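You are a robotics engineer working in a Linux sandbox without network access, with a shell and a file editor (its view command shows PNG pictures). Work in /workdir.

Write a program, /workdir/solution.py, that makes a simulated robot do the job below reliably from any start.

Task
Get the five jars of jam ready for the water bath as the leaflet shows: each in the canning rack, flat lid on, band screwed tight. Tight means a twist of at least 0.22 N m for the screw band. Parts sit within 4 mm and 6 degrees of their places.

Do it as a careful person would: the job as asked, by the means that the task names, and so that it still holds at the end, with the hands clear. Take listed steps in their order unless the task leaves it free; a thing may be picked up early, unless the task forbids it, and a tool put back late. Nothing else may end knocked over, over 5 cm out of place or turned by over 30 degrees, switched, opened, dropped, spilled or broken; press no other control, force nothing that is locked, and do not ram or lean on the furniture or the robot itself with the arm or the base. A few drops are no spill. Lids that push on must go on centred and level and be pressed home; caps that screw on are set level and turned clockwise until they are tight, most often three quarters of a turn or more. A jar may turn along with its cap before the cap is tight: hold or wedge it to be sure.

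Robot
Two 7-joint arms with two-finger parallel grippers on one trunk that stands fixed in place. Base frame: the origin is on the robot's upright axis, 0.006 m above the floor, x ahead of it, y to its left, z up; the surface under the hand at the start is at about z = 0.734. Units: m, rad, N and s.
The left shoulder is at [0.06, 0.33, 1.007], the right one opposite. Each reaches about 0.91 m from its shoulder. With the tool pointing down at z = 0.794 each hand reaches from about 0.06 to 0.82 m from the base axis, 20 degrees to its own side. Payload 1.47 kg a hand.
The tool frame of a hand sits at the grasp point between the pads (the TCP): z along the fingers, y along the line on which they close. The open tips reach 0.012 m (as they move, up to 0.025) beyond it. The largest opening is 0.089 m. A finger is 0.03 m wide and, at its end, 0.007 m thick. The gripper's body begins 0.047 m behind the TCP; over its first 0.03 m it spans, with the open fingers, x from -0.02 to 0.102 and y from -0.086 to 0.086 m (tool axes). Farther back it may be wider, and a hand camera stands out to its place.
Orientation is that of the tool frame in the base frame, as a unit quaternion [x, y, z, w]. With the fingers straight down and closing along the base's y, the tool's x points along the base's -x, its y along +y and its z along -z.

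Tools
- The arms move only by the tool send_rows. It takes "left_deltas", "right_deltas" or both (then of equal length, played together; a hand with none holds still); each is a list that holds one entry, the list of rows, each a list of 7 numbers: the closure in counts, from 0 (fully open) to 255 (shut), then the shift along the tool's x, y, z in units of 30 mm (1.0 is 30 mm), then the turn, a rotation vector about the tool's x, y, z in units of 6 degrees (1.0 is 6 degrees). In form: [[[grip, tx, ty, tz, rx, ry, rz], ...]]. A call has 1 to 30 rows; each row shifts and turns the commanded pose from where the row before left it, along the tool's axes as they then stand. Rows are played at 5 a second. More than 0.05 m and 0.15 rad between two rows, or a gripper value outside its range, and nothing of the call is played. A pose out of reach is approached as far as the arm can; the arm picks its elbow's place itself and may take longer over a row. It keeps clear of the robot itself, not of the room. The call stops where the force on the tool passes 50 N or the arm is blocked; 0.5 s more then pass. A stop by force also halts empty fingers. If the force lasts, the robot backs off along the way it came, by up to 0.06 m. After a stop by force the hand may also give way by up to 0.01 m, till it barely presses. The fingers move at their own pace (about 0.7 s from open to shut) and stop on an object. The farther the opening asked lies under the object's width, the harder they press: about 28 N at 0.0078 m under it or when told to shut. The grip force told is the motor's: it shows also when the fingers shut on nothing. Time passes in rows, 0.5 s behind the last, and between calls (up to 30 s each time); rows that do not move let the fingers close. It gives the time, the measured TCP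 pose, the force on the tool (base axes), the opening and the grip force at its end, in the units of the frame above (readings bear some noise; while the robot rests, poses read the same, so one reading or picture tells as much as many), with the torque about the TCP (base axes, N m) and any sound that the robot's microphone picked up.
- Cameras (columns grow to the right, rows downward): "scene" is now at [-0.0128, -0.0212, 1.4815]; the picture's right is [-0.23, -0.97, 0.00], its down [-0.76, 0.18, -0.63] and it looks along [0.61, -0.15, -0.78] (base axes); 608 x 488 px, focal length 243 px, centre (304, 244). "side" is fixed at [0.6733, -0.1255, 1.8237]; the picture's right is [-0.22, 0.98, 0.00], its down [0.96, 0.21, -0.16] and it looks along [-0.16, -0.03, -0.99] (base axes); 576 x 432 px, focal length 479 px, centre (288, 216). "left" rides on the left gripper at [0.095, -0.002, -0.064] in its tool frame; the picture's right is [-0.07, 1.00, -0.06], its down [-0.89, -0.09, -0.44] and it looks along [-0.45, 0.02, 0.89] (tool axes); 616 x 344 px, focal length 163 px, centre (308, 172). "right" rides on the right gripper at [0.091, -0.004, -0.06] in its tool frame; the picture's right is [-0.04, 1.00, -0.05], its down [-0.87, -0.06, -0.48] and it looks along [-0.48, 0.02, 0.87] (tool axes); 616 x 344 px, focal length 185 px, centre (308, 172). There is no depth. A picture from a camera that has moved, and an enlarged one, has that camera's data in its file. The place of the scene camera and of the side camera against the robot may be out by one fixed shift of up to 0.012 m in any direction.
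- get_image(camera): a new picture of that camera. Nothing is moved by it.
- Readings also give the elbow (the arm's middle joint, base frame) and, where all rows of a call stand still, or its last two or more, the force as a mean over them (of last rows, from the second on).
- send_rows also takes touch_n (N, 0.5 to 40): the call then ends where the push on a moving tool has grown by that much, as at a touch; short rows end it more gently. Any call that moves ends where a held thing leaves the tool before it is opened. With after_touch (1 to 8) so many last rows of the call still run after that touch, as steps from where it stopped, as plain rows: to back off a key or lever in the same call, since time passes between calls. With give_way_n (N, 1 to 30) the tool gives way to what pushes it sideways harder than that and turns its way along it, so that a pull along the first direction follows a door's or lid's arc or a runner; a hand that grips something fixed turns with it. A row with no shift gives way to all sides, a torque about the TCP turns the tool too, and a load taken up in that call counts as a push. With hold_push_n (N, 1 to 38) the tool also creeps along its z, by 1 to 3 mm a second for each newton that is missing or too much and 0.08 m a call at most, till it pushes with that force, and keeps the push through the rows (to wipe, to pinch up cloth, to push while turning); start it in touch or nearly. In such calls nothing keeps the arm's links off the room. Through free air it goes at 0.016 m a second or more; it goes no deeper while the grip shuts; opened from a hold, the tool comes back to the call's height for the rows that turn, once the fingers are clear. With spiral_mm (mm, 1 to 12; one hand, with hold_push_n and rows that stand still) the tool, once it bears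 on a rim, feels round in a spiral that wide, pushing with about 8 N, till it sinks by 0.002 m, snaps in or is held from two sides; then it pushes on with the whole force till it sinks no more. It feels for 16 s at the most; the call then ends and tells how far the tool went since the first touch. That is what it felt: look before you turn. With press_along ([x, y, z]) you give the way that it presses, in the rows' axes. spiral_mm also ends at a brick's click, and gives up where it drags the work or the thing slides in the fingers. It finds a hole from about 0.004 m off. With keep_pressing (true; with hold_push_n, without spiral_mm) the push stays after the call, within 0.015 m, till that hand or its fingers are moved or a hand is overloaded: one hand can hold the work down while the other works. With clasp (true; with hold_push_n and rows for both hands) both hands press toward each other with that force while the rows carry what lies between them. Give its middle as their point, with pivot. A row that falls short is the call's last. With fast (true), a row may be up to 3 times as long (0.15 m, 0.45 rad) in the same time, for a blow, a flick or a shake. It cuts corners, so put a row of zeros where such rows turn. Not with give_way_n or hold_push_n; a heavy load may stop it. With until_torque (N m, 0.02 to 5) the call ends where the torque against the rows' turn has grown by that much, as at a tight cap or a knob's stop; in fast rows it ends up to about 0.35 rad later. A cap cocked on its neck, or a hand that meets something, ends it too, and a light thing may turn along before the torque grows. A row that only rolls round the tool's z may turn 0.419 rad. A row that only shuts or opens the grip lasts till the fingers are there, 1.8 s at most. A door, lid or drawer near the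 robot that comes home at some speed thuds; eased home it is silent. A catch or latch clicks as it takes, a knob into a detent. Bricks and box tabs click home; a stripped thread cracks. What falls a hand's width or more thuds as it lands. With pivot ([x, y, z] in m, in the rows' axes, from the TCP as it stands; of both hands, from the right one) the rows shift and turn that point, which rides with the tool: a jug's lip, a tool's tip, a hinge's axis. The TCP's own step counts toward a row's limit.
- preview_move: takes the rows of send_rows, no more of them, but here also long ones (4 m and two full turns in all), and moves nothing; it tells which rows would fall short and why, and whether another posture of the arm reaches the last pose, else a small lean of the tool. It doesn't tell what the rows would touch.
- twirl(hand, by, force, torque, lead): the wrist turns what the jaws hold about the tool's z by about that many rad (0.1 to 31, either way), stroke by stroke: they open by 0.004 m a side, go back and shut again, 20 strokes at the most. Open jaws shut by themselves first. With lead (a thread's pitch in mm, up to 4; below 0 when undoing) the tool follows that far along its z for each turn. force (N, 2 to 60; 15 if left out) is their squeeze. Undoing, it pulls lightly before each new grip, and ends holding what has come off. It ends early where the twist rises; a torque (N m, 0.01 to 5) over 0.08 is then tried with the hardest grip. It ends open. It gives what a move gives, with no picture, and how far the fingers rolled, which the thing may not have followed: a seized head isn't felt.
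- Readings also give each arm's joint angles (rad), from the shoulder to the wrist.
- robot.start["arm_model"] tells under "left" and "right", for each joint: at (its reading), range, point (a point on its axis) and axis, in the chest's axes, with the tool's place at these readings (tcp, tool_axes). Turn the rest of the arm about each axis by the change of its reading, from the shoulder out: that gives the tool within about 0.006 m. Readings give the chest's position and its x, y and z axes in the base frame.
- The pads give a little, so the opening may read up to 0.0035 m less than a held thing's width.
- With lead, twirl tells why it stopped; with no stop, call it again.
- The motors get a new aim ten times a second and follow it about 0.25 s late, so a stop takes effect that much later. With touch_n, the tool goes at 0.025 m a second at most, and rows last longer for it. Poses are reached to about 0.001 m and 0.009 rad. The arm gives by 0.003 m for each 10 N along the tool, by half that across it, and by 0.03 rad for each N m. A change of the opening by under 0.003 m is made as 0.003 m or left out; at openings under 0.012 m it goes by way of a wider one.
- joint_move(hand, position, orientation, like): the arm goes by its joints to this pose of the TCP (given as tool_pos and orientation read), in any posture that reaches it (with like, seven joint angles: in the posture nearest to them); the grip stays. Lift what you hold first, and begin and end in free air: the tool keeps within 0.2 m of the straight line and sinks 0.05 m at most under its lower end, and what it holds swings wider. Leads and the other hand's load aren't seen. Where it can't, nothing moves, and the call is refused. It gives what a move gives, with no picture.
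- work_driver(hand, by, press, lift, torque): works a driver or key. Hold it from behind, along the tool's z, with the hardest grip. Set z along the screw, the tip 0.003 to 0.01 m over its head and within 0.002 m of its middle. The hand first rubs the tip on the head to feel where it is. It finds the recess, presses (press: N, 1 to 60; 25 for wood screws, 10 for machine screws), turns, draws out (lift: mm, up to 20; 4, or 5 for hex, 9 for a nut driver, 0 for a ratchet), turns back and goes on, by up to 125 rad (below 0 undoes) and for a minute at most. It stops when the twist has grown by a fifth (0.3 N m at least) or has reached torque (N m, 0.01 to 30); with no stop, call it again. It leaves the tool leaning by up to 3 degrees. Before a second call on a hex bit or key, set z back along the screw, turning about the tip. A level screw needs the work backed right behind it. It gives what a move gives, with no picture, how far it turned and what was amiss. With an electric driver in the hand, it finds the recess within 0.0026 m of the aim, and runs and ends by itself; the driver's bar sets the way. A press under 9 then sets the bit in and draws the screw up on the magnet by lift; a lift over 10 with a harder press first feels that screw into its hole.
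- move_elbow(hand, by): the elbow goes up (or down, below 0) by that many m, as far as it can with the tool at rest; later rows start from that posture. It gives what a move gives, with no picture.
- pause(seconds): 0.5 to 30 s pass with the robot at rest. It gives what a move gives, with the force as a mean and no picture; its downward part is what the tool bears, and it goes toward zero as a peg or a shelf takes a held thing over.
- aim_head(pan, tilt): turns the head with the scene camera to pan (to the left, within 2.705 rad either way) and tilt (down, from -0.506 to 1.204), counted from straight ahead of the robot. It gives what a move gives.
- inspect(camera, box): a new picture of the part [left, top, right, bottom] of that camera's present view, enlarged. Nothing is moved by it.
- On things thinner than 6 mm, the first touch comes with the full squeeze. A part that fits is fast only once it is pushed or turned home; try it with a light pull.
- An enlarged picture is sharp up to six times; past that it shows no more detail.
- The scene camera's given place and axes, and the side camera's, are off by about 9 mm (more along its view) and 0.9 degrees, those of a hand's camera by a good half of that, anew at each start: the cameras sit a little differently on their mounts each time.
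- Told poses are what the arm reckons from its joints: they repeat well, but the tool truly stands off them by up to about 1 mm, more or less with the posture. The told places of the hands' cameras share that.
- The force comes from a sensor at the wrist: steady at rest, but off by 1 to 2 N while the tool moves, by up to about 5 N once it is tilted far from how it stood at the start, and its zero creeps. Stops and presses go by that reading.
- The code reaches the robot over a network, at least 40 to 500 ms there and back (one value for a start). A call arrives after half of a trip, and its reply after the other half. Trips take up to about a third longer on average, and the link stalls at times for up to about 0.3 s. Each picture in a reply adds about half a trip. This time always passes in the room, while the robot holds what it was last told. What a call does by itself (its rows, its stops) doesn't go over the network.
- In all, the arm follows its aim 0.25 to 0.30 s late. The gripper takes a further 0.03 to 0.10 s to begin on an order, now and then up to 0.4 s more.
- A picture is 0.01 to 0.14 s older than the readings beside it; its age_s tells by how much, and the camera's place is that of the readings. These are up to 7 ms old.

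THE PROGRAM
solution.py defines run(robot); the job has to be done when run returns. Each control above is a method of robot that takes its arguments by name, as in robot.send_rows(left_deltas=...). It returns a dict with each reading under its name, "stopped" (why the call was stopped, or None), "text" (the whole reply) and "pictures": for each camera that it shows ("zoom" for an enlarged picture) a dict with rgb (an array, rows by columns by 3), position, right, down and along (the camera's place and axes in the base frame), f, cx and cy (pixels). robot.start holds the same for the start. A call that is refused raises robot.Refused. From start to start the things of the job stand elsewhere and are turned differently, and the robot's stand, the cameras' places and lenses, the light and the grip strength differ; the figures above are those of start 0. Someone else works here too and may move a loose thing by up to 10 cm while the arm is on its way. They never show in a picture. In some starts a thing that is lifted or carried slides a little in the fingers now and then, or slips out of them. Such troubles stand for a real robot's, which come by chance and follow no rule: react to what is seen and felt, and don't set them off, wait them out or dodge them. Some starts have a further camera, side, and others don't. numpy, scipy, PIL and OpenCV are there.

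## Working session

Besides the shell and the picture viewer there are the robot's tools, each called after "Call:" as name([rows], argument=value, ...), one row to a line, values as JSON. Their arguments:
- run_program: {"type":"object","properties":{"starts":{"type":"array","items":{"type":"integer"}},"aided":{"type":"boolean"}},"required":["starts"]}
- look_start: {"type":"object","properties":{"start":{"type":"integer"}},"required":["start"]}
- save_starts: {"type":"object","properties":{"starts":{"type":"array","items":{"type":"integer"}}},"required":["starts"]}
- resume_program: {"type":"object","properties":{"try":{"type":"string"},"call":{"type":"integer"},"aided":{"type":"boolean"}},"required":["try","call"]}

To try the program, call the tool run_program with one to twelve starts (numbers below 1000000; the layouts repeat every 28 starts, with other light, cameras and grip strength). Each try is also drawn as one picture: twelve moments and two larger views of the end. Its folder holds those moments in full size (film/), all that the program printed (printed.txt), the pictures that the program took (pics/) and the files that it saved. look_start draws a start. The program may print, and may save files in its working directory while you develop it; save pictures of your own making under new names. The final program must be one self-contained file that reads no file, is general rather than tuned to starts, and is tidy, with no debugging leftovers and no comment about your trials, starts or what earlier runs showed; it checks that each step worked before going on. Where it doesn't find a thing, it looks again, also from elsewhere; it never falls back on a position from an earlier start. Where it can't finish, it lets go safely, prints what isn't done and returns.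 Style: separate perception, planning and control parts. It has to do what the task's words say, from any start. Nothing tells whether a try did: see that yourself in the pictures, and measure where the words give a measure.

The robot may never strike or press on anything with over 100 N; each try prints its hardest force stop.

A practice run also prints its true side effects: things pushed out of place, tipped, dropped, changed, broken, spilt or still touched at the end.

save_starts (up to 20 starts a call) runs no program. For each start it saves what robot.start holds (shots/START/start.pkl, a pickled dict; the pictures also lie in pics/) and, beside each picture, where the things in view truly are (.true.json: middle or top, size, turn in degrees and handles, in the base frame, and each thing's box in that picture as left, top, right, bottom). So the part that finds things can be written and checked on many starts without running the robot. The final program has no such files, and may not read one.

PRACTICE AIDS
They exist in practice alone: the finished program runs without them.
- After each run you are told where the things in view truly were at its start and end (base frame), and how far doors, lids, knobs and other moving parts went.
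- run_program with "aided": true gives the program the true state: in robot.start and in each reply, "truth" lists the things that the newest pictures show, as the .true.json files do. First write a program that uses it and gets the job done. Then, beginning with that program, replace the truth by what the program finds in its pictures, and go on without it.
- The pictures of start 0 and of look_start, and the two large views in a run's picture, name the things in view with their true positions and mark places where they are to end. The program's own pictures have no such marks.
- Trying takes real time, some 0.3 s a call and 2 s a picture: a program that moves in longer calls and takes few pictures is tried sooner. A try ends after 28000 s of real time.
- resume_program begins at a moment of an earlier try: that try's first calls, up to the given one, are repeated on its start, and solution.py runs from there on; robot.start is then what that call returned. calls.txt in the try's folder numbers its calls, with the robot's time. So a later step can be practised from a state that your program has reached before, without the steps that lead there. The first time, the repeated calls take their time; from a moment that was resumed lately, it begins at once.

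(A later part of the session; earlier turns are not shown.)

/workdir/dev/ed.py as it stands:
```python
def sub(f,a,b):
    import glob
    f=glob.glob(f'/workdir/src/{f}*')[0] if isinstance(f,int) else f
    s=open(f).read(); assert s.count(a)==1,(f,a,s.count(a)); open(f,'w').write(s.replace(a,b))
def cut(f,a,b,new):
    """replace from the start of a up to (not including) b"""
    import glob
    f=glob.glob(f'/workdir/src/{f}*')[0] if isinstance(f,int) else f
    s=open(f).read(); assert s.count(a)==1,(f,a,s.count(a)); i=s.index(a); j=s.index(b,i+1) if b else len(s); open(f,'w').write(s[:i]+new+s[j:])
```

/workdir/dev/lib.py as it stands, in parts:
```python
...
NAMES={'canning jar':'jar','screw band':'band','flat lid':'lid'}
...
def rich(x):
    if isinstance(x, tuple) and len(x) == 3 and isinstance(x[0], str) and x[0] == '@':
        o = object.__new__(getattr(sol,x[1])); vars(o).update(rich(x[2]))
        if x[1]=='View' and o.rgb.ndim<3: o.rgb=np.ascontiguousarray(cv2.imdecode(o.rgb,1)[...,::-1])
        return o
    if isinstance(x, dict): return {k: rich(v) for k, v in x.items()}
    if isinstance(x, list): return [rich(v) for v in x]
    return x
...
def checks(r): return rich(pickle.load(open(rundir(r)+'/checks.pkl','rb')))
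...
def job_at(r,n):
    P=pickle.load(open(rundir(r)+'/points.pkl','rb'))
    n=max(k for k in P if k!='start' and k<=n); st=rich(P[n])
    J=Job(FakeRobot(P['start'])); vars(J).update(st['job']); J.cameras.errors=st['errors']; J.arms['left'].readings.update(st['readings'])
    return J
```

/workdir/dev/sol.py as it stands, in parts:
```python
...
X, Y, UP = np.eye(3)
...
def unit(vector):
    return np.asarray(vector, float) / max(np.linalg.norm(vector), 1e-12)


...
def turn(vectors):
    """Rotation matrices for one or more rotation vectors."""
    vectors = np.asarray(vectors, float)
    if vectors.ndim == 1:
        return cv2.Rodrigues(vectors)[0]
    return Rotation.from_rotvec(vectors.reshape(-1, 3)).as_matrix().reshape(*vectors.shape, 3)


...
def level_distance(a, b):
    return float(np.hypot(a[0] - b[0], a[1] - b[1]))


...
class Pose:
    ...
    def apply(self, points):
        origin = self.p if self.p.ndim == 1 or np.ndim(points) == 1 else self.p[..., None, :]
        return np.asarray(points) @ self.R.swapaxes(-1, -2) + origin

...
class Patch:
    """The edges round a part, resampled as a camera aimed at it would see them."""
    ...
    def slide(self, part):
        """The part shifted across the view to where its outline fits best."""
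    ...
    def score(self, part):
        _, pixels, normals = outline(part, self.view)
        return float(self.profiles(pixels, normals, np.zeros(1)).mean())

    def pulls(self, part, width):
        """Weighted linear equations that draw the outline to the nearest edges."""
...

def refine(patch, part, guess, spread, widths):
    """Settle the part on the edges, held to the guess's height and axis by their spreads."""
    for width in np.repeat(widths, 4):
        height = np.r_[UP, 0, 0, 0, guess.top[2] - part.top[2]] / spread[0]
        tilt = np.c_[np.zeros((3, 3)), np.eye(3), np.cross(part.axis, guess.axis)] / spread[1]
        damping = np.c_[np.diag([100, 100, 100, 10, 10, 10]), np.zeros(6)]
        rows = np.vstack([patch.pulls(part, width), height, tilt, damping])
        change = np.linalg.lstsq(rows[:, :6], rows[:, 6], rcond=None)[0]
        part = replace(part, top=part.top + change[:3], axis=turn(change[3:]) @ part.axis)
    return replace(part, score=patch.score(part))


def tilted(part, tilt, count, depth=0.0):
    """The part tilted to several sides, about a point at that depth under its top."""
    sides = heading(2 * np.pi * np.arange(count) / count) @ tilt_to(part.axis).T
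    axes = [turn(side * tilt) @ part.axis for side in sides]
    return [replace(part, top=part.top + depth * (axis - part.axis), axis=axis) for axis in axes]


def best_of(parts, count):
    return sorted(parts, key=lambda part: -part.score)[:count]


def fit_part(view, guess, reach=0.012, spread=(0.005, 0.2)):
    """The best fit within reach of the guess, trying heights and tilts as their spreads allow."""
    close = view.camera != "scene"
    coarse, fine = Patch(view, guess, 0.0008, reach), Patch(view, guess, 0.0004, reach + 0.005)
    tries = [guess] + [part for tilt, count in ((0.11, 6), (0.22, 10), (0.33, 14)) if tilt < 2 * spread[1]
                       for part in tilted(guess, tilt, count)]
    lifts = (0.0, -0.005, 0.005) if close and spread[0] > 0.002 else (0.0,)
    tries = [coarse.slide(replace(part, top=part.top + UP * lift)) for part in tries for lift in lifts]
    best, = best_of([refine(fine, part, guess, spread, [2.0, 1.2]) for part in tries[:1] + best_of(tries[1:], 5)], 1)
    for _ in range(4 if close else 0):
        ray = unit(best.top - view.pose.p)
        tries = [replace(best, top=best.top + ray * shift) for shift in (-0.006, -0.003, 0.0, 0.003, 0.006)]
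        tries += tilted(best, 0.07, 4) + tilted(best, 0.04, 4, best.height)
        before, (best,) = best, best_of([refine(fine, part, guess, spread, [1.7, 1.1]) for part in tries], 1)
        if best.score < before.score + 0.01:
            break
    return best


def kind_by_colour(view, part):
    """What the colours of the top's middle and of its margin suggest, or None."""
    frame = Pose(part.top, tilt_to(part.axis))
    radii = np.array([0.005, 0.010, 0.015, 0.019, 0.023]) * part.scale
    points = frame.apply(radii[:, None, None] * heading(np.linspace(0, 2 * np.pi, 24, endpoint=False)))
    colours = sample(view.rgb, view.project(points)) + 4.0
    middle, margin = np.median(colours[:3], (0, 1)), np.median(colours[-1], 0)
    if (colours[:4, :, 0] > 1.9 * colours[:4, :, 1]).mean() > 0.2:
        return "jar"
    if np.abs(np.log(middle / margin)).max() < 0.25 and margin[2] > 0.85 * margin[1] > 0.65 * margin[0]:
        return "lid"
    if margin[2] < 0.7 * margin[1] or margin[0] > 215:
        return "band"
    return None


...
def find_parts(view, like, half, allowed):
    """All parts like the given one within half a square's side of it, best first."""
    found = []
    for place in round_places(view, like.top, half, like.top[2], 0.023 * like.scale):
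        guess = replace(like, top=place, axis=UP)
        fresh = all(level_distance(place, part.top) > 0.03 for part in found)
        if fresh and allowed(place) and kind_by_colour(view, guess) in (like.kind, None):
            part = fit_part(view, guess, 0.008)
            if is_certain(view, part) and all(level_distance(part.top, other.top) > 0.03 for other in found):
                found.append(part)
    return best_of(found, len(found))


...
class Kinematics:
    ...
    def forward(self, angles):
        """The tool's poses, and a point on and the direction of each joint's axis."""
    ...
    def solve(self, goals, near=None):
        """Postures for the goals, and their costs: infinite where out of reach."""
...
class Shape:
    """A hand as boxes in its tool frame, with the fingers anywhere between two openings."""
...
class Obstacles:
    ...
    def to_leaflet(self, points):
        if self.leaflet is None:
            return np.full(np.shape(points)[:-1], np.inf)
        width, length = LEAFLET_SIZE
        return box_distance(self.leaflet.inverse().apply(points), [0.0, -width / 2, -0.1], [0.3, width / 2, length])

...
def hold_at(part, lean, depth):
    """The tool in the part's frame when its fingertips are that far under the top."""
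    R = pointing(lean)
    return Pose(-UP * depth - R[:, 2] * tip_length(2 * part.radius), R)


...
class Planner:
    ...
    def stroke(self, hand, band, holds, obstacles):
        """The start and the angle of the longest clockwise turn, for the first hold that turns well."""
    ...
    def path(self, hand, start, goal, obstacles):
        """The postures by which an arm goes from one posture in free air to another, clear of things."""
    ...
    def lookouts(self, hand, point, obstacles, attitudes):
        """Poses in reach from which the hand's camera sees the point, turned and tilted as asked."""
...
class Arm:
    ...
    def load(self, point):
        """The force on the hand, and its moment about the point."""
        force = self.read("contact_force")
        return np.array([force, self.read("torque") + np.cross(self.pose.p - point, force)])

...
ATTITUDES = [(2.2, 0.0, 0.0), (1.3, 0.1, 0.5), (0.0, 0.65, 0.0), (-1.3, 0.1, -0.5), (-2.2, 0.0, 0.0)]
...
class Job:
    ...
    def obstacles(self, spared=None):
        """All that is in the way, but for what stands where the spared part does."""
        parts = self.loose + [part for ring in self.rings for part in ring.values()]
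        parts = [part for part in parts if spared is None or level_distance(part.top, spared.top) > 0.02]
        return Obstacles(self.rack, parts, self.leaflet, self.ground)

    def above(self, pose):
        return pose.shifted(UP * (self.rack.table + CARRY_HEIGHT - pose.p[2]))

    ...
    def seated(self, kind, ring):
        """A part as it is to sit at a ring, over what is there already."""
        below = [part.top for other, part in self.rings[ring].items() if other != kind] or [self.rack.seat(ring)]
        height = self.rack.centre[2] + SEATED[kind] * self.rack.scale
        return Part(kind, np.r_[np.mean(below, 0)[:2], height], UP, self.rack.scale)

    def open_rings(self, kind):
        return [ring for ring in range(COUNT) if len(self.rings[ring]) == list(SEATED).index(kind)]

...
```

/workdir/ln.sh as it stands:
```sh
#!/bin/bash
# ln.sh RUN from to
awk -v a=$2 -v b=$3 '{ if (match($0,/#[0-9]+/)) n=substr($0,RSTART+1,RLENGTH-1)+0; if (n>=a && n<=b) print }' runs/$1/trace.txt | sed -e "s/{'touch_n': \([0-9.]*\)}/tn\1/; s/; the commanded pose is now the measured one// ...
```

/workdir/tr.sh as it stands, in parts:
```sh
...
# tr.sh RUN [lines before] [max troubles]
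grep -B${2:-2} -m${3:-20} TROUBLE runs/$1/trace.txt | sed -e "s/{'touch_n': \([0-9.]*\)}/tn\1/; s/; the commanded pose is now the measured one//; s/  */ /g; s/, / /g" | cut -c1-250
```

```bash
cd /workdir/dev && cat > t_ref.py <<'E'
from lib import *
import re
J=job_at('018_start12',8)
for h,c in (('left','l'),('right','r')):
    K=J.planner.kinematics[h]; Q=[]
    for d in sorted(glob.glob('/workdir/runs/01[5-9]*')):
        for l in open(d+'/trace.txt'):
            m=re.search(r'^#\d+ t\d+ (\w) (\S+) (\S+).* q \[([^\]]*)\]',l)
            if m and m[1]==c: 
                q=[float(x) for x in m[4].split()]
                if q[0]>=1.0: Q.append((d[-7:],m[2][-30:],m[3],q))
    print(h, K.points, K.axes[0])
    for d,w,n,q in Q:
        if n=='joint_move':
            t,p,a=K.forward(np.array([q])); print(d,w,q,'elbow',p[0,3],'wrist',p[0,4],'tcp',t.p[0])
J=job_at('018_start12',9)
K=J.planner.kinematics['left']
print(J.rack)
for pose in J.planner.lookouts('left',J.rack.centre,J.obstacles(),ATTITUDES):
    q,c=K.solve(pose[None]); t,p,a=K.forward(q); print(q,c,'elbow',p[0,3],'wrist',p[0,4],'tcp',t.p[0])
J=job_at('018_start15',552)
for ring in J.open_rings('band'):
    place=J.seated('band',ring); hold=hold_at(place,np.radians(16),0.012*place.scale-0.004)
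    for hold in (hold,hold_at(place,np.radians(-16),0.012*place.scale-0.004)):
        pose,_=J.planner.stroke('left',place,[hold],J.obstacles(place))
        q,c=K.solve(J.above(pose)[None]); t,p,a=K.forward(q); print(ring,q,c,'elbow',p[0,3],'wrist',p[0,4],'tcp',t.p[0])
E
python t_ref.py
```

```text
left [[0.06 0.33 1.01]
 [0.06 0.33 1.01]
 [0.1  0.31 1.3 ]
 [0.14 0.28 1.29]
 [0.4  0.05 1.32]
 [0.4  0.05 1.32]
 [0.46 0.   1.22]] [ 0.  0. -1.]
_start4 calibrate>travel>go [1.2, 0.9, -0.1, 0.9, -0.4, 1.4, 1.7] elbow [0.16 0.09 1.15] wrist [ 0.31 -0.23  1.15] tcp [ 0.43 -0.25  0.92]
_start4 calibrate>travel>go [1.0, 0.6, -0.0, 1.5, -0.2, 0.8, 0.8] elbow [0.17 0.15 1.22] wrist [ 0.35 -0.13  1.11] tcp [ 0.45 -0.23  0.89]
_start5 calibrate>travel>go [1.0, 0.8, -0.1, 1.1, -0.5, 1.3, 1.7] elbow [0.2  0.13 1.17] wrist [ 0.41 -0.15  1.14] tcp [ 0.55 -0.14  0.92]
_start0 calibrate>travel>go [1.1, 1.0, -0.1, 0.8, -0.4, 1.4, 1.7] elbow [0.19 0.09 1.12] wrist [ 0.37 -0.22  1.12] tcp [ 0.49 -0.22  0.9 ]
start10 calibrate>travel>go [1.0, 0.8, -0.1, 1.1, -0.4, 1.3, 1.7] elbow [0.2  0.13 1.17] wrist [ 0.41 -0.15  1.14] tcp [ 0.53 -0.15  0.91]
start13 calibrate>travel>go [1.1, 0.9, -0.1, 1.0, -0.4, 1.4, 1.7] elbow [0.18 0.1  1.15] wrist [ 0.36 -0.2   1.11] tcp [ 0.48 -0.18  0.88]
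start13 screw>regrip>travel>go [1.0, 0.9, -0.1, 1.1, -0.2, 1.1, 1.4] elbow [0.21 0.11 1.15] wrist [ 0.41 -0.16  1.08] tcp [ 0.51 -0.2   0.84]
start13 screw>regrip>travel>go [1.0, 0.9, -0.0, 1.1, -0.3, 1.1, 1.4] elbow [0.2  0.11 1.15] wrist [ 0.39 -0.18  1.08] tcp [ 0.48 -0.23  0.84]
start13 screw>regrip>travel>go [1.0, 0.9, -0.1, 1.1, -0.2, 1.1, 1.4] elbow [0.21 0.11 1.15] wrist [ 0.41 -0.16  1.08] tcp [ 0.51 -0.2   0.84]
_start5 calibrate>travel>go [1.0, 0.8, -0.1, 1.1, -0.4, 1.3, 1.7] elbow [0.2  0.13 1.17] wrist [ 0.41 -0.15  1.14] tcp [ 0.53 -0.15  0.91]
_start7 pick>travel>go [1.0, -0.1, -0.1, 2.4, -0.8, 0.6, -0.6] elbow [0.08 0.31 1.3 ] wrist [0.27 0.07 1.13] tcp [ 0.4  -0.01  0.93]
_start8 calibrate>travel>go [1.0, 0.2, -0.1, 2.1, -0.6, 1.1, 2.0] elbow [0.12 0.24 1.28] wrist [0.32 0.   1.11] tcp [0.42 0.04 0.88]
_start9 calibrate>travel>go [1.1, 0.3, -0.1, 1.9, -0.5, 1.1, 1.9] elbow [0.13 0.21 1.27] wrist [ 0.3  -0.06  1.13] tcp [ 0.41 -0.05  0.9 ]
right [[ 0.06 -0.33  1.01]
 [ 0.06 -0.33  1.01]
 [-0.   -0.17  1.25]
 [ 0.04 -0.19  1.27]
 [ 0.35 -0.36  1.33]
 [ 0.35 -0.36  1.33]
 [ 0.41 -0.4   1.23]] [0. 0. 1.]
_start3 pick>travel>go [1.0, 0.5, 0.0, 1.5, -0.0, 1.1, -0.7] elbow [ 0.16 -0.17  1.24] wrist [0.35 0.12 1.17] tcp [0.39 0.19 0.92]
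_start3 pick>travel>go [1.0, 0.5, 0.0, 1.5, -0.0, 1.1, -0.7] elbow [ 0.16 -0.17  1.24] wrist [0.35 0.12 1.17] tcp [0.39 0.19 0.92]
start10 pick>travel>go [1.0, 0.5, 0.0, 1.7, -0.0, 0.9, -1.1] elbow [ 0.16 -0.17  1.24] wrist [0.34 0.1  1.1 ] tcp [0.38 0.17 0.86]
start10 pick>travel>go [1.0, 0.5, 0.0, 1.6, -0.1, 0.9, -1.1] elbow [ 0.16 -0.17  1.24] wrist [0.34 0.11 1.13] tcp [0.41 0.19 0.9 ]
_start2 pick>travel>go [1.0, 0.7, -0.0, 1.3, -0.1, 1.1, -0.0] elbow [ 0.18 -0.14  1.2 ] wrist [0.37 0.15 1.13] tcp [0.43 0.21 0.88]
_start2 pick>travel>go [1.0, 0.6, -0.0, 1.3, -0.0, 1.1, 0.3] elbow [ 0.17 -0.15  1.22] wrist [0.36 0.14 1.18] tcp [0.42 0.23 0.95]
_start6 tighten>travel>go [1.0, 0.4, -0.6, 1.8, 0.3, 0.9, 1.3] elbow [ 0.17 -0.22  1.26] wrist [ 0.48 -0.1   1.14] tcp [ 0.58 -0.06  0.91]
_start7 calibrate>travel>go [1.1, 0.6, -0.1, 1.5, -0.5, 1.2, 1.8] elbow [ 0.16 -0.15  1.22] wrist [0.34 0.14 1.11] tcp [0.46 0.12 0.89]
_start7 screw>regrip>travel>go [1.0, 0.5, -0.4, 1.8, 0.2, 1.0, -0.3] elbow [ 0.18 -0.19  1.24] wrist [ 0.44 -0.02  1.08] tcp [ 0.49 -0.01  0.83]
_start8 calibrate>travel>go [1.2, 0.4, -0.1, 1.7, -0.5, 1.1, 1.9] elbow [ 0.12 -0.18  1.26] wrist [0.28 0.12 1.15] tcp [0.4  0.14 0.92]
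_start8 pick>travel>go [1.2, 0.4, -0.0, 1.7, 0.0, 1.1, -0.6] elbow [ 0.12 -0.18  1.26] wrist [0.24 0.13 1.15] tcp [0.26 0.19 0.9 ]
_start8 pick>travel>go [1.1, 0.4, -0.0, 1.8, 0.0, 1.0, -0.6] elbow [ 0.13 -0.19  1.26] wrist [0.28 0.1  1.12] tcp [0.31 0.16 0.87]
_start8 screw>regrip>travel>go [1.0, 0.6, -0.4, 1.5, 0.3, 1.2, -0.1] elbow [ 0.19 -0.17  1.22] wrist [0.47 0.02 1.13] tcp [0.5  0.06 0.88]
_start8 screw>regrip>travel>go [1.2, 0.5, -0.4, 1.8, 0.2, 1.0, -0.2] elbow [ 0.15 -0.17  1.24] wrist [0.38 0.05 1.08] tcp [0.42 0.07 0.83]
_start9 calibrate>travel>go [1.1, 0.3, -0.1, 1.8, -0.5, 1.1, 1.9] elbow [ 0.13 -0.21  1.27] wrist [0.31 0.07 1.17] tcp [0.43 0.08 0.94]
_start9 pick>travel>go [1.2, 0.3, -0.0, 1.9, -0.3, 0.8, -0.7] elbow [ 0.11 -0.2   1.27] wrist [0.23 0.1  1.13] tcp [0.3  0.19 0.9 ]
_start9 pick>travel>go [1.2, 0.2, -0.0, 2.0, -0.4, 0.8, -0.7] elbow [ 0.1  -0.23  1.28] wrist [0.22 0.07 1.14] tcp [0.3  0.16 0.92]
_start9 pick>travel>go [1.0, 0.1, 0.1, 2.1, -0.0, 0.9, -0.7] elbow [ 0.1  -0.26  1.29] wrist [0.24 0.03 1.15] tcp [0.28 0.11 0.91]
_start9 pick>travel>go [1.0, 0.1, 0.1, 2.1, -0.0, 0.9, -0.7] elbow [ 0.1  -0.26  1.29] wrist [0.24 0.03 1.15] tcp [0.28 0.11 0.91]
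Rack(centre=array([ 0.51, -0.23,  0.74]), yaw=-0.07426863650294489, scale=1.0)
[[ 0.92  0.88 -0.    0.91 -0.    1.35  2.24]] [0.76] elbow [0.22 0.12 1.15] wrist [ 0.43 -0.16  1.15] tcp [ 0.48 -0.22  0.91]
[[ 1.22  0.95 -0.12  0.86 -0.42  1.39  1.66]] [0.91] elbow [0.16 0.08 1.13] wrist [ 0.3  -0.24  1.13] tcp [ 0.43 -0.26  0.91]
[[ 0.89  0.29 -0.    2.16 -0.    0.04  0.  ]] [0.] elbow [0.14 0.23 1.27] wrist [0.32 0.01 1.06] tcp [ 0.45 -0.15  0.91]
[[ 0.55  0.95  0.12  0.86  0.42  1.39 -1.66]] [0.9] elbow [0.29 0.18 1.13] wrist [ 0.57 -0.02  1.13] tcp [ 0.56 -0.15  0.91]
[[ 0.85  0.88 -0.    0.91 -0.    1.35 -2.24]] [0.75] elbow [0.23 0.14 1.15] wrist [ 0.46 -0.13  1.15] tcp [ 0.51 -0.19  0.91]
0 [[ 0.55  0.88 -0.06  0.92 -0.22  1.24  1.27]] [0.71] elbow [0.28 0.2  1.15] wrist [0.59 0.03 1.15] tcp [0.71 0.03 0.92]
0 [[ 0.55  0.88 -0.06  0.93 -0.22  1.24 -1.87]] [0.71] elbow [0.28 0.2  1.15] wrist [0.59 0.03 1.15] tcp [0.71 0.03 0.92]
```

```bash
cd /workdir && ./ln.sh 018_start15 558 600 200 | grep -v "fit" | head -50; cd dev; cat > t_ref.py <<'E'
from lib import *
J=job_at('018_start15',552); K=J.planner.kinematics['left']
print(J.open_rings('band'),[list(r) for r in J.rings], J.leaflet.p, J.leaflet.R)
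q0=np.array([-0.2,.4,-.1,1.8,-.3,1.,-1.6])
skin=Shape(J.planner.cameras['left'],0.05,0.08).points
for ring in J.open_rings('band'):
    place=J.seated('band',ring)
    for hold in (hold_at(place,np.radians(16),0.012*place.scale-0.004),hold_at(place,np.radians(-16),0.012*place.scale-0.004)):
        pose,_=J.planner.stroke('left',place,[hold],J.obstacles(place))
        q,c=K.solve(J.above(pose)[None]); print(q, J.planner.path('left',q0,q[0],J.obstacles()))
        poses=K.forward(np.linspace(q0,q[0],15))[0]; print(J.obstacles().to_leaflet(poses.apply(skin)).min(1)*100, poses.p[:,2])
E
python t_ref.py
```

```text
#558 t918 l let_go>park>travel>go joint_move [0.3303 0.3804 1.1202] F [-0.3 0.5 0.7] T [-0.07 -0.02 0.01] R [ 0.1 -0. ] o 0.0701 0.1 q [-0.2 -0.7 -0. 2.2 -0. 1.6 -0.7] 
== POINT 558 traced_survey ('band',) real 1169
 #559 rack [630.8 43.5 754.9] moved [ 0.4 -0.2 0. ] dyaw 0.1 s 1.092 | ERR [-0.2 -0.5 0.3] 0.0
 survey [('band' 0.612 0.517 2 0.72)]
== POINT 562 serve_next ('band',) real 1172
#563 t921 l pick>grip 1 [0.3304 0.3803 1.1199] F [-0.1 0.4 0.4] T [-0.07 0.01 0.01] R [0. 0.1] o 0.0787 0.0 q [-0.2 -0.7 -0. 2.2 -0. 1.6 -0.7] 
#564 t924 l pick>travel>go joint_move [0.611 0.5118 0.9174] F [-0.7 0.4 0.1] T [-0.07 -0.08 -0.02] R [-14.9 1.7] o 0.0787 0.2 q [-0.2 0.4 -0. 1.7 -0.3 1. -1.7] 
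#566 t926 l pick>travel>go joint_move [0.6076 0.5132 0.9171] F [-0.5 0.4 0.3] T [-0.07 -0.06 -0.02] R [-16.1 -0.2] o 0.0787 0.2 q [-0.2 0.4 -0. 1.8 -0.3 1. -1.6] 
#567 t932 l pick>approach>feel 22 tn4.0 [0.6076 0.5125 0.8119] F [-0.6 0.6 0.3] T [-0.1 -0.07 -0.02] R [-16. 0.4] o 0.0787 0.0 q [-0.2 0.5 -0.1 1.8 -0.4 0.8 -1.6] 
#569 t933 l pick>settle>move 2 [0.6085 0.5126 0.8109] F [-0.5 0.6 0.2] T [-0.11 -0.06 -0.01] R [-16.2 -0.1] o 0.0787 0.1 q [-0.2 0.5 -0.1 1.8 -0.4 0.7 -1.5] 
#570 t936 l pick>feel 10 tn3.0 [0.6087 0.5127 0.7811] F [-0.4 0.5 0.2] T [-0.09 -0.05 -0.01] R [-16.2 -0.1] o 0.0787 0.1 q [-0.2 0.6 -0.1 1.8 -0.4 0.7 -1.5] 
#572 t938 l pick>grip 1 [0.6085 0.5125 0.7812] F [-0.6 0.5 0.4] T [-0.09 -0.08 -0.02] R [-15.7 -0.1] o 0.0608 27.8 q [-0.2 0.6 -0.1 1.9 -0.4 0.7 -1.5] 
#573 t940 l pick>rise>move 11 [0.6091 0.5124 0.9181] F [-0.4 0.6 0.2] T [-0.09 -0.05 -0.02] R [-15.8 0.3] o 0.0608 27.7 q [-0.2 0.4 -0. 1.7 -0.3 1. -1.6] 
#575 t947 l screw>bring>travel>go joint_move [0.7063 0.0357 0.9171] F [-0.2 0.6 0.3] T [-0.09 0.01 0.0] R [-16.1 -0.1] o 0.0608 27.6 q [0.4 0.7 0. 1.3 0.2 0.9 2.6] 
#578 t948 l screw>bring>settle>move 2 [0.7064 0.037 0.917] F [-0.2 0.8 0.4] T [-0.11 0.0 0.0] R [-16.1 -0.2] o 0.0608 28.5 q [0.4 0.7 0. 1.3 0.2 0.9 2.6] 
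#579 t949 l screw>bring>settle>move 2 [0.7064 0.0357 0.9181] F [-0.1 0.6 0.5] T [-0.08 0.02 -0.01] R [-15.7 0.2] o 0.0608 27.9 q [0.4 0.7 0. 1.3 0.1 0.9 2.6] 
#580 t952 l screw>bring>approach>feel 11 tn4.0 [0.7058 0.0359 0.8627] F [-0.1 0.6 0.4] T [-0.07 0.02 0.01] R [-15.4 -0.3] o 0.0608 27.9 q [0.4 0.8 0. 1.3 0.2 0.8 2.6] 
#582 t954 l screw>bring>settle>move 2 [0.7057 0.037 0.8634] F [-0.2 0.3 0.5] T [-0.03 0.0 0.01] R [-16.2 -0.2] o 0.0608 27.8 q [0.4 0.8 0. 1.3 0.2 0.8 2.6] 
#583 t955 l screw>bring>settle>move 2 [0.7066 0.0361 0.8634] F [-0.1 0.4 0.5] T [-0.05 0.01 0.0] R [-16.2 -0.2] o 0.0608 27.6 q [0.4 0.8 0. 1.3 0.2 0.8 2.6] 
#584 t960 l screw>bring>feel 28 tn3.0 [0.7061 0.0368 0.8454] F [-0.2 0.8 1.2] T [-0.12 0.0 0.01] R [-16. 0.3] o 0.0605 27.0 q [ 0.4 0.8 -0. 1.4 0.2 0.8 2.6] STOP:stopped in row 22 (left hand): TOUCH; 
#585 t961 l screw>bring>feel 10 tn3.0 [0.7062 0.0368 0.8454] F [0.0 0.5 1.3] T [-0.11 0.04 0.01] R [-16. 0.3] o 0.0605 27.2 q [ 0.4 0.8 -0. 1.4 0.2 0.8 2.6] STOP:stopped in row 5 (left hand): TOUCH; t
#586 t963 l screw>swing 5 {'hold_push_n': 6.0} [0.7095 0.0375 0.845] F [-0.8 -0.2 5.9] T [-0.05 0.26 0.03] R [-16.1 0.2] o 0.0605 27.1 q [0.2 0.9 0.2 1.1 0.1 1.1 1.9] 
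#587 t964 l screw>regrip>grip 1 [0.7094 0.0377 0.8449] F [0.0 0.5 1.0] T [-0.05 0.01 0.01] R [-16.3 0.2] o 0.0698 0.1 q [0.2 0.9 0.2 1.1 0.1 1.1 1.9] 
#588 t966 l screw>regrip>rise>move 4 [0.7094 0.0378 0.8707] F [0.1 0.6 0.8] T [-0.07 0.04 0.0] R [-16.1 0.2] o 0.0698 0.0 q [0.2 0.9 0.2 1. 0.1 1.1 1.9] 
#589 t967 l screw>regrip>travel>go joint_move [0.7024 0.0357 0.8739] F [-0.5 0.5 0.4] T [-0.08 -0.05 0.0] R [3.5 4.6] o 0.0698 0.1 q [ 0.4 0.9 0.1 1. -0.1 1.2 1.7] 
#590 t968 l screw>regrip>travel>go joint_move [0.7047 0.0268 0.8689] F [-0.7 0.2 0.1] T [-0.03 -0.08 -0.03] R [23.9 0.1] o 0.0698 0.0 q [ 0.6 1. -0.1 1. -0.4 1.2 1.6] 
#592 t970 l screw>regrip>settle>move 2 [0.7042 0.0271 0.8603] F [-0.7 0.5 0.3] T [-0.09 -0.07 -0.04] R [24.2 -0.2] o 0.0698 0.1 q [ 0.6 1. -0.1 1. -0.4 1.2 1.6] 
#593 t971 l screw>regrip>settle>move 2 [0.7042 0.0271 0.8595] F [-0.7 0.4 0.5] T [-0.08 -0.07 -0.04] R [23.9 0.2] o 0.0698 0.0 q [ 0.6 1. -0.1 1. -0.4 1.2 1.6] 
#594 t972 l screw>regrip>approach>feel 4 tn4.0 [0.7056 0.0266 0.8408] F [-0.7 0.7 0.4] T [-0.11 -0.08 -0.06] R [24.2 -0.2] o 0.0698 0.0 q [ 0.6 1. -0.1 1. -0.4 1.1 1.6] 
#595 t974 l screw>regrip>grip 1 [0.7054 0.027 0.8409] F [-1.2 0.9 0.4] T [-0.07 -0.13 -0.04] R [24.2 -0.1] o 0.0605 27.5 q [ 0.6 1. -0.1 1. -0.4 1.1 1.6] 
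#596 t978 l screw>swing 19 {'hold_push_n': 6.0} [0.7104 0.0398 0.8391] F [0.4 -0.2 5.7] T [-0.15 0.19 0.03] R [24.6 -0.2] o 0.0605 27.9 q [-0.1 1.2 0.9 1. -0.4 1.1 -1.3] 
#597 t980 l screw>regrip>grip 1 [0.7103 0.0396 0.8392] F [0.1 0.5 0.8] T [-0.04 0.02 0.01] R [24.6 -0.2] o 0.0698 0.1 q [-0.1 1.2 0.9 1. -0.4 1.1 -1.3] 
#598 t981 l screw>regrip>rise>move 4 [0.7105 0.0409 0.8636] F [0.0 0.6 0.8] T [-0.05 0.01 0.01] R [24.6 -0.2] o 0.0698 0.0 q [-0.1 1.1 0.9 1. -0.4 1.2 -1.3] 
#599 t984 l screw>regrip>travel>go joint_move [0.6519 0.0258 0.9095] F [-0.2 0.8 0.3] T [-0.13 -0.01 0.01] R [2.1 3.6] o 0.0698 0.1 q [ 0.2 0.8 0.5 1.2 -0.3 1.2 0.1] 
#600 t986 l screw>regrip>travel>go joint_move [0.7061 0.0284 0.869] F [-0.6 0.4 0.6] T [-0.08 -0.05 -0.02] R [16.1 0.1] o 0.0698 0.0 q [ 0.6 0.9 -0.1 1. -0.2 1.1 1.3] 
[0] [['jar', 'lid'], ['jar', 'lid', 'band'], ['jar', 'lid', 'band'], ['jar', 'lid', 'band'], ['jar', 'lid', 'band']] [0.82 0.08 0.75] [[ 0.88 -0.03  0.48]
 [ 0.03  1.    0.02]
 [-0.48  0.    0.88]]
[[ 0.55  0.88 -0.06  0.93 -0.22  1.24  1.27]] [array([ 0.55,  0.88, -0.06,  0.93, -0.22,  1.24,  1.27])]
[27.83 23.82 20.13 16.83 13.98 11.68 10.06  9.29  9.09  9.22  9.52 10.28 11.49 12.85 13.63] [0.88 0.88 0.88 0.89 0.89 0.89 0.9  0.9  0.9  0.91 0.91 0.91 0.91 0.92 0.92]
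[[ 0.55  0.88 -0.06  0.93 -0.22  1.24 -1.87]] [array([ 0.55,  0.88, -0.06,  0.93, -0.22,  1.24, -1.87])]
[27.83 25.47 23.4  20.8  17.38 14.45 12.51 11.41 10.85 10.6  10.63 10.95 11.56 12.45 13.63] [0.88 0.88 0.88 0.89 0.89 0.89 0.9  0.9  0.9  0.91 0.91 0.91 0.91 0.92 0.92]
```

```bash
cd /workdir && for s in 0 2 9 13; do echo "== $s"; grep TROUBLE runs/018_start$s/trace.txt | cut -c1-100 | grep -v blocked; done; grep -B12 -m1 "TROUBLE.*neck" runs/018_start2/trace.txt | sed -e "s/{'touch_n': \([0-9.]*\)}/tn\1/; s/; the commanded pose is now the measured one//; s/  */ /g; s/, / /g" | cut -c1-220
```

```text
== 0
!! TROUBLE #114 the jar doesn't go down to its place
== 2
!! TROUBLE #55 stopped (left hand): the held thing left the tool; the commanded pose is now the meas
!! TROUBLE #190 no further jar is to be found
!! TROUBLE #217 no further jar is to be found
!! TROUBLE #244 no further jar is to be found
!! TROUBLE #271 no further jar is to be found
!! TROUBLE #298 no further jar is to be found
!! TROUBLE #325 no further jar is to be found
!! TROUBLE #455 the band doesn't go over the jar's neck
!! TROUBLE #510 the band isn't where it should be
== 9
!! TROUBLE #451 the band doesn't go over the jar's neck
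!! TROUBLE #486 the band doesn't go over the jar's neck
!! TROUBLE #519 the band doesn't go over the jar's neck
== 13
!! TROUBLE #71 the jar doesn't sit well
!! TROUBLE #185 the right hand has no room at the jar
!! TROUBLE #682 stopped in row 4 (left hand): the force on the tool passed its limit at 73 N (the re
#444 t963 r pick>grip 1 [0.5154 -0.3772 0.7787] F [-0.6 -0.3 0.1] T [0.04 -0.08 0.0] R [0. 0.4] o 0.0548 27.3 q [-0.1 0.3 0. 2.3 -0. 0.6 -0.6] 
#445 t966 r pick>rise>move 11 [0.5151 -0.3771 0.9171] F [-0.4 -0.4 0.1] T [0.06 -0.05 -0.01] R [0. 0.4] o 0.0548 28.0 q [-0.1 0. 0. 2.2 -0. 0.9 -0.6] 
 #446 fit screw>bring>check_held>check>look band [ 515.6 -377.7 906.2] moved [ 0.5 -1.1 0.2] tilt 0.3 score 0.96 None | ERR [ 0.7 -0.7 -1. ] tilt 0 yaw 101 jar -21.0
#447 t969 r screw>bring>travel>go joint_move [0.557 0.0106 0.9168] F [-0.8 0.4 -0.1] T [-0.06 -0.12 0.0] R [-0.1 0.5] o 0.0548 27.7 q [ 0.6 0.5 0. 1.5 -0. 1.1 -2.7] 
 #448 fit screw>bring>check_ring>look lid [555.6 10.3 818.1] moved [-1. 0.2 -0.1] tilt 1.7 score 0.81 lid | ERR [ 0.7 0.3 -0.8] tilt 0 yaw 121 jar -98.0
 #449 fit screw>bring>check_held>check>look band [557.3 10.8 905.6] moved [ 0.6 -0.5 -0.3] tilt 1.1 score 0.75 band | ERR [ 0.4 0.9 -2.6] tilt 0 yaw -102 jar -98.0
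#450 t971 r screw>bring>settle>move 2 [0.5563 0.0096 0.917] F [-0.7 -0.4 -0.2] T [0.05 -0.08 0.0] R [ 1.1 -0.4] o 0.0548 27.8 q [ 0.6 0.5 0. 1.5 -0. 1.2 -2.6] 
#451 t972 r screw>bring>settle>move 2 [0.5563 0.0107 0.9171] F [-0.5 -0.3 -0.1] T [0.04 -0.06 0.0] R [ 1.1 -0.4] o 0.0548 27.8 q [ 0.6 0.5 0. 1.5 -0. 1.2 -2.6] 
#452 t975 r screw>bring>approach>feel 13 tn4.0 [0.5571 0.0105 0.8532] F [-0.8 0.0 0.0] T [0.0 -0.12 0.0] R [0.6 0. ] o 0.0548 27.8 q [ 0.6 0.6 0. 1.6 -0. 1. -2.6] 
 #453 fit screw>bring>check_held>check>look band [556.4 10.8 842.2] moved [-0.9 0.2 0.2] tilt 0.3 score 0.76 band | ERR [-0.6 0.8 -2. ] tilt 1 yaw -102 jar -98.0
#454 t979 r screw>bring>feel 26 tn3.0 [0.5579 0.0111 0.8423] F [-0.7 -0.3 0.2] T [0.02 -0.08 0.0] R [ 0.6 -0.1] o 0.0548 27.9 q [ 0.6 0.6 0. 1.6 -0. 1. -2.6] STOP:stopped in row 14 (right hand): TOUCH; the commanded pose
#455 t980 r screw>bring>feel 15 tn3.0 [0.5573 0.0113 0.8421] F [-0.2 -0.3 0.2] T [0.04 -0.02 0.0] R [0.6 0. ] o 0.0548 27.2 q [ 0.6 0.6 0. 1.6 -0. 1. -2.6] STOP:stopped in row 4 (right hand): TOUCH; the commanded pose no
!! TROUBLE #455 the band doesn't go over the jar's neck
```

```bash
cd /workdir/dev && cat > /tmp/e1.py <<'E'
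import sys; sys.path.insert(0,'/workdir/dev')
from ed import *
cut(2,'def refine(patch','def tilted','''def slide(patches, part):
    """The part shifted to where its outline fits best; it scores less where the views disagree."""
    fits = [patch.slide(part) for patch in patches]
    top = np.mean([fit.top for fit in fits], 0)
    return replace(part, top=top, score=np.mean([fit.score - 30 * level_distance(fit.top, top) for fit in fits]))


def refine(patches, part, guess, spread, widths):
    """Settle the part on the edges, held to the guess's height and axis by their spreads."""
    for width in np.repeat(widths, 4):
        height = np.r_[UP, 0, 0, 0, guess.top[2] - part.top[2]] / spread[0]
        tilt = np.c_[np.zeros((3, 3)), np.eye(3), np.cross(part.axis, guess.axis)] / spread[1]
        damping = np.c_[np.diag([100, 100, 100, 10, 10, 10]), np.zeros(6)]
        rows = np.vstack([*(patch.pulls(part, width) for patch in patches), height, tilt, damping])
        change = np.linalg.lstsq(rows[:, :6], rows[:, 6], rcond=None)[0]
        part = replace(part, top=part.top + change[:3], axis=turn(change[3:]) @ part.axis)
    return replace(part, score=float(np.mean([patch.score(part) for patch in patches])))


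''')
cut(2,'def fit_part(','def kind_by_colour','''def fit_part(views, guess, reach=0.012, spread=(0.005, 0.2)):
    """The best fit within reach of the guess, trying heights and tilts as their spreads allow."""
    close = views[0].camera != "scene"
    coarse = [Patch(view, guess, 0.0008, reach) for view in views]
    fine = [Patch(view, guess, 0.0004, reach + 0.005) for view in views]
    tries = [guess] + [part for tilt, count in ((0.11, 6), (0.22, 10), (0.33, 14)) if tilt < 2 * spread[1]
                       for part in tilted(guess, tilt, count)]
    lifts = (0.0, -0.005, 0.005) if close and spread[0] > 0.002 else (0.0,)
    tries = [slide(coarse, replace(part, top=part.top + UP * lift)) for part in tries for lift in lifts]
    best, = best_of([refine(fine, part, guess, spread, [2.0, 1.2]) for part in tries[:1] + best_of(tries[1:], 5)], 1)
    for _ in range(4 if close else 0):
        ray = unit(best.top - views[0].pose.p)
        tries = [replace(best, top=best.top + ray * shift) for shift in (-0.006, -0.003, 0.0, 0.003, 0.006)]
        tries += tilted(best, 0.07, 4) + tilted(best, 0.04, 4, best.height)
        before, (best,) = best, best_of([refine(fine, part, guess, spread, [1.7, 1.1]) for part in tries], 1)
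        if best.score < before.score + 0.01:
            break
    return best


''')
sub(2,'part = fit_part(view, guess, 0.008)','part = fit_part([view], guess, 0.008)')
E
python /tmp/e1.py; cat > t_stereo.py <<'E'
from lib import *
from collections import defaultdict
E=defaultdict(list); t0=time.time()
for d in sorted(glob.glob('/workdir/runs/018*'))[int(sys.argv[1])::2]:
    C=pickle.load(open(d+'/checks.pkl','rb')); prev=None
    for i,c in enumerate(C[:-1]):
        first='pick' in c['at'] and c['args'][0]==0.015
        if first and 'pick' in C[i+1]['at'] and C[i+1]['args'][0]<0.01:
            a,b=rich(c),rich(C[i+1]); g=a['guess']
            T=lambda c:min([t for t in c['truth'] if NAMES.get(t['name'])==g.kind],key=lambda t:np.linalg.norm(t['centre']-g.middle))
            t=T(a)
            if np.linalg.norm(np.array(t['centre'])-T(b)['centre'])>0.002: continue
            p=fit_part([a['view'],b['view']],g,*a['args'])
            e=np.r_[(p.middle-t['centre'])*1000,np.degrees(p.tilt)-t['tilt'],p.score]; E[g.kind].append(e)
            if np.hypot(*e[:2])>2.2 or abs(e[3])>2 or abs(np.degrees(a['part'].tilt)-t['tilt'])>2: print(d[-7:],c['n'],g.kind,e,'was',np.degrees(a['part'].tilt).round(1),t['tilt'])
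for k,e in E.items():
    e=np.array(e); xy=np.hypot(e[:,0],e[:,1]); print(k,len(e),'xy',np.percentile(xy,[50,90,100]).round(1),'z',np.percentile(e[:,2],[0,50,100]).round(1),'tilt',np.percentile(abs(e[:,3]),[50,90,100]).round(1),'score',np.percentile(e[:,4],[0,10,50]))
print(time.time()-t0)
E
export OMP_NUM_THREADS=1; python t_stereo.py 0 > /tmp/a0 & sleep 1; python t_stereo.py 1 > /tmp/a1; wait; cat /tmp/a0 /tmp/a1
```

```text
start13 193 jar [0.53 0.23 0.38 0.41 0.73] was 17.1 0
_start6 260 lid [ 0.49  1.   -1.39  1.19  0.8 ] was 27.5 0
_start6 278 lid [-0.61  0.87 -1.78  2.02  0.77] was 0.8 0
_start6 304 lid [-0.01  0.21 -1.02  0.92  0.82] was 27.6 0
_start6 321 lid [ 0.24  0.65 -1.24  1.2   0.81] was 28.0 0
_start6 339 lid [-0.37  0.13 -1.18  1.09  0.83] was 27.7 0
_start6 357 lid [-0.32  0.84 -1.07  1.04  0.84] was 27.5 0
_start6 388 lid [-0.39  0.65 -0.48 -2.19  0.7 ] was 7.0 23
jar 36 xy [0.7 1.3 1.9] z [-1.4 -0.5  0.6] tilt [0.3 0.4 0.6] score [0.58 0.59 0.65]
lid 33 xy [0.7 1.1 1.2] z [-2.  -0.8  1.4] tilt [0.9 1.4 2.2] score [0.7  0.78 0.83]
band 28 xy [0.7 1.2 1.6] z [-2.1 -0.8  0.7] tilt [0.3 0.8 1.1] score [0.78 0.79 0.88]
46.48692059516907
start15 145 jar [ 0.63 -0.62  0.46 -0.83  0.65] was 17.9 14
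start15 184 jar [ 0.58 -0.14  0.43 -0.96  0.64] was 18.4 14
_start9 352 band [ 0.79  2.11 -1.59  0.72  0.79] was 0.0 0
_start9 431 band [ 1.57  1.72 -1.16  0.48  0.7 ] was 0.5 0
jar 25 xy [0.8 1.4 1.5] z [-0.9 -0.3  0.5] tilt [0.4 0.7 1. ] score [0.57 0.6  0.65]
lid 24 xy [0.6 1.  1.3] z [-1.4 -0.5  0. ] tilt [0.7 1.2 1.5] score [0.71 0.73 0.83]
band 28 xy [0.8 1.7 2.3] z [-1.6 -0.7  0.9] tilt [0.4 1.2 1.3] score [0.63 0.72 0.8 ]
37.39579772949219
```

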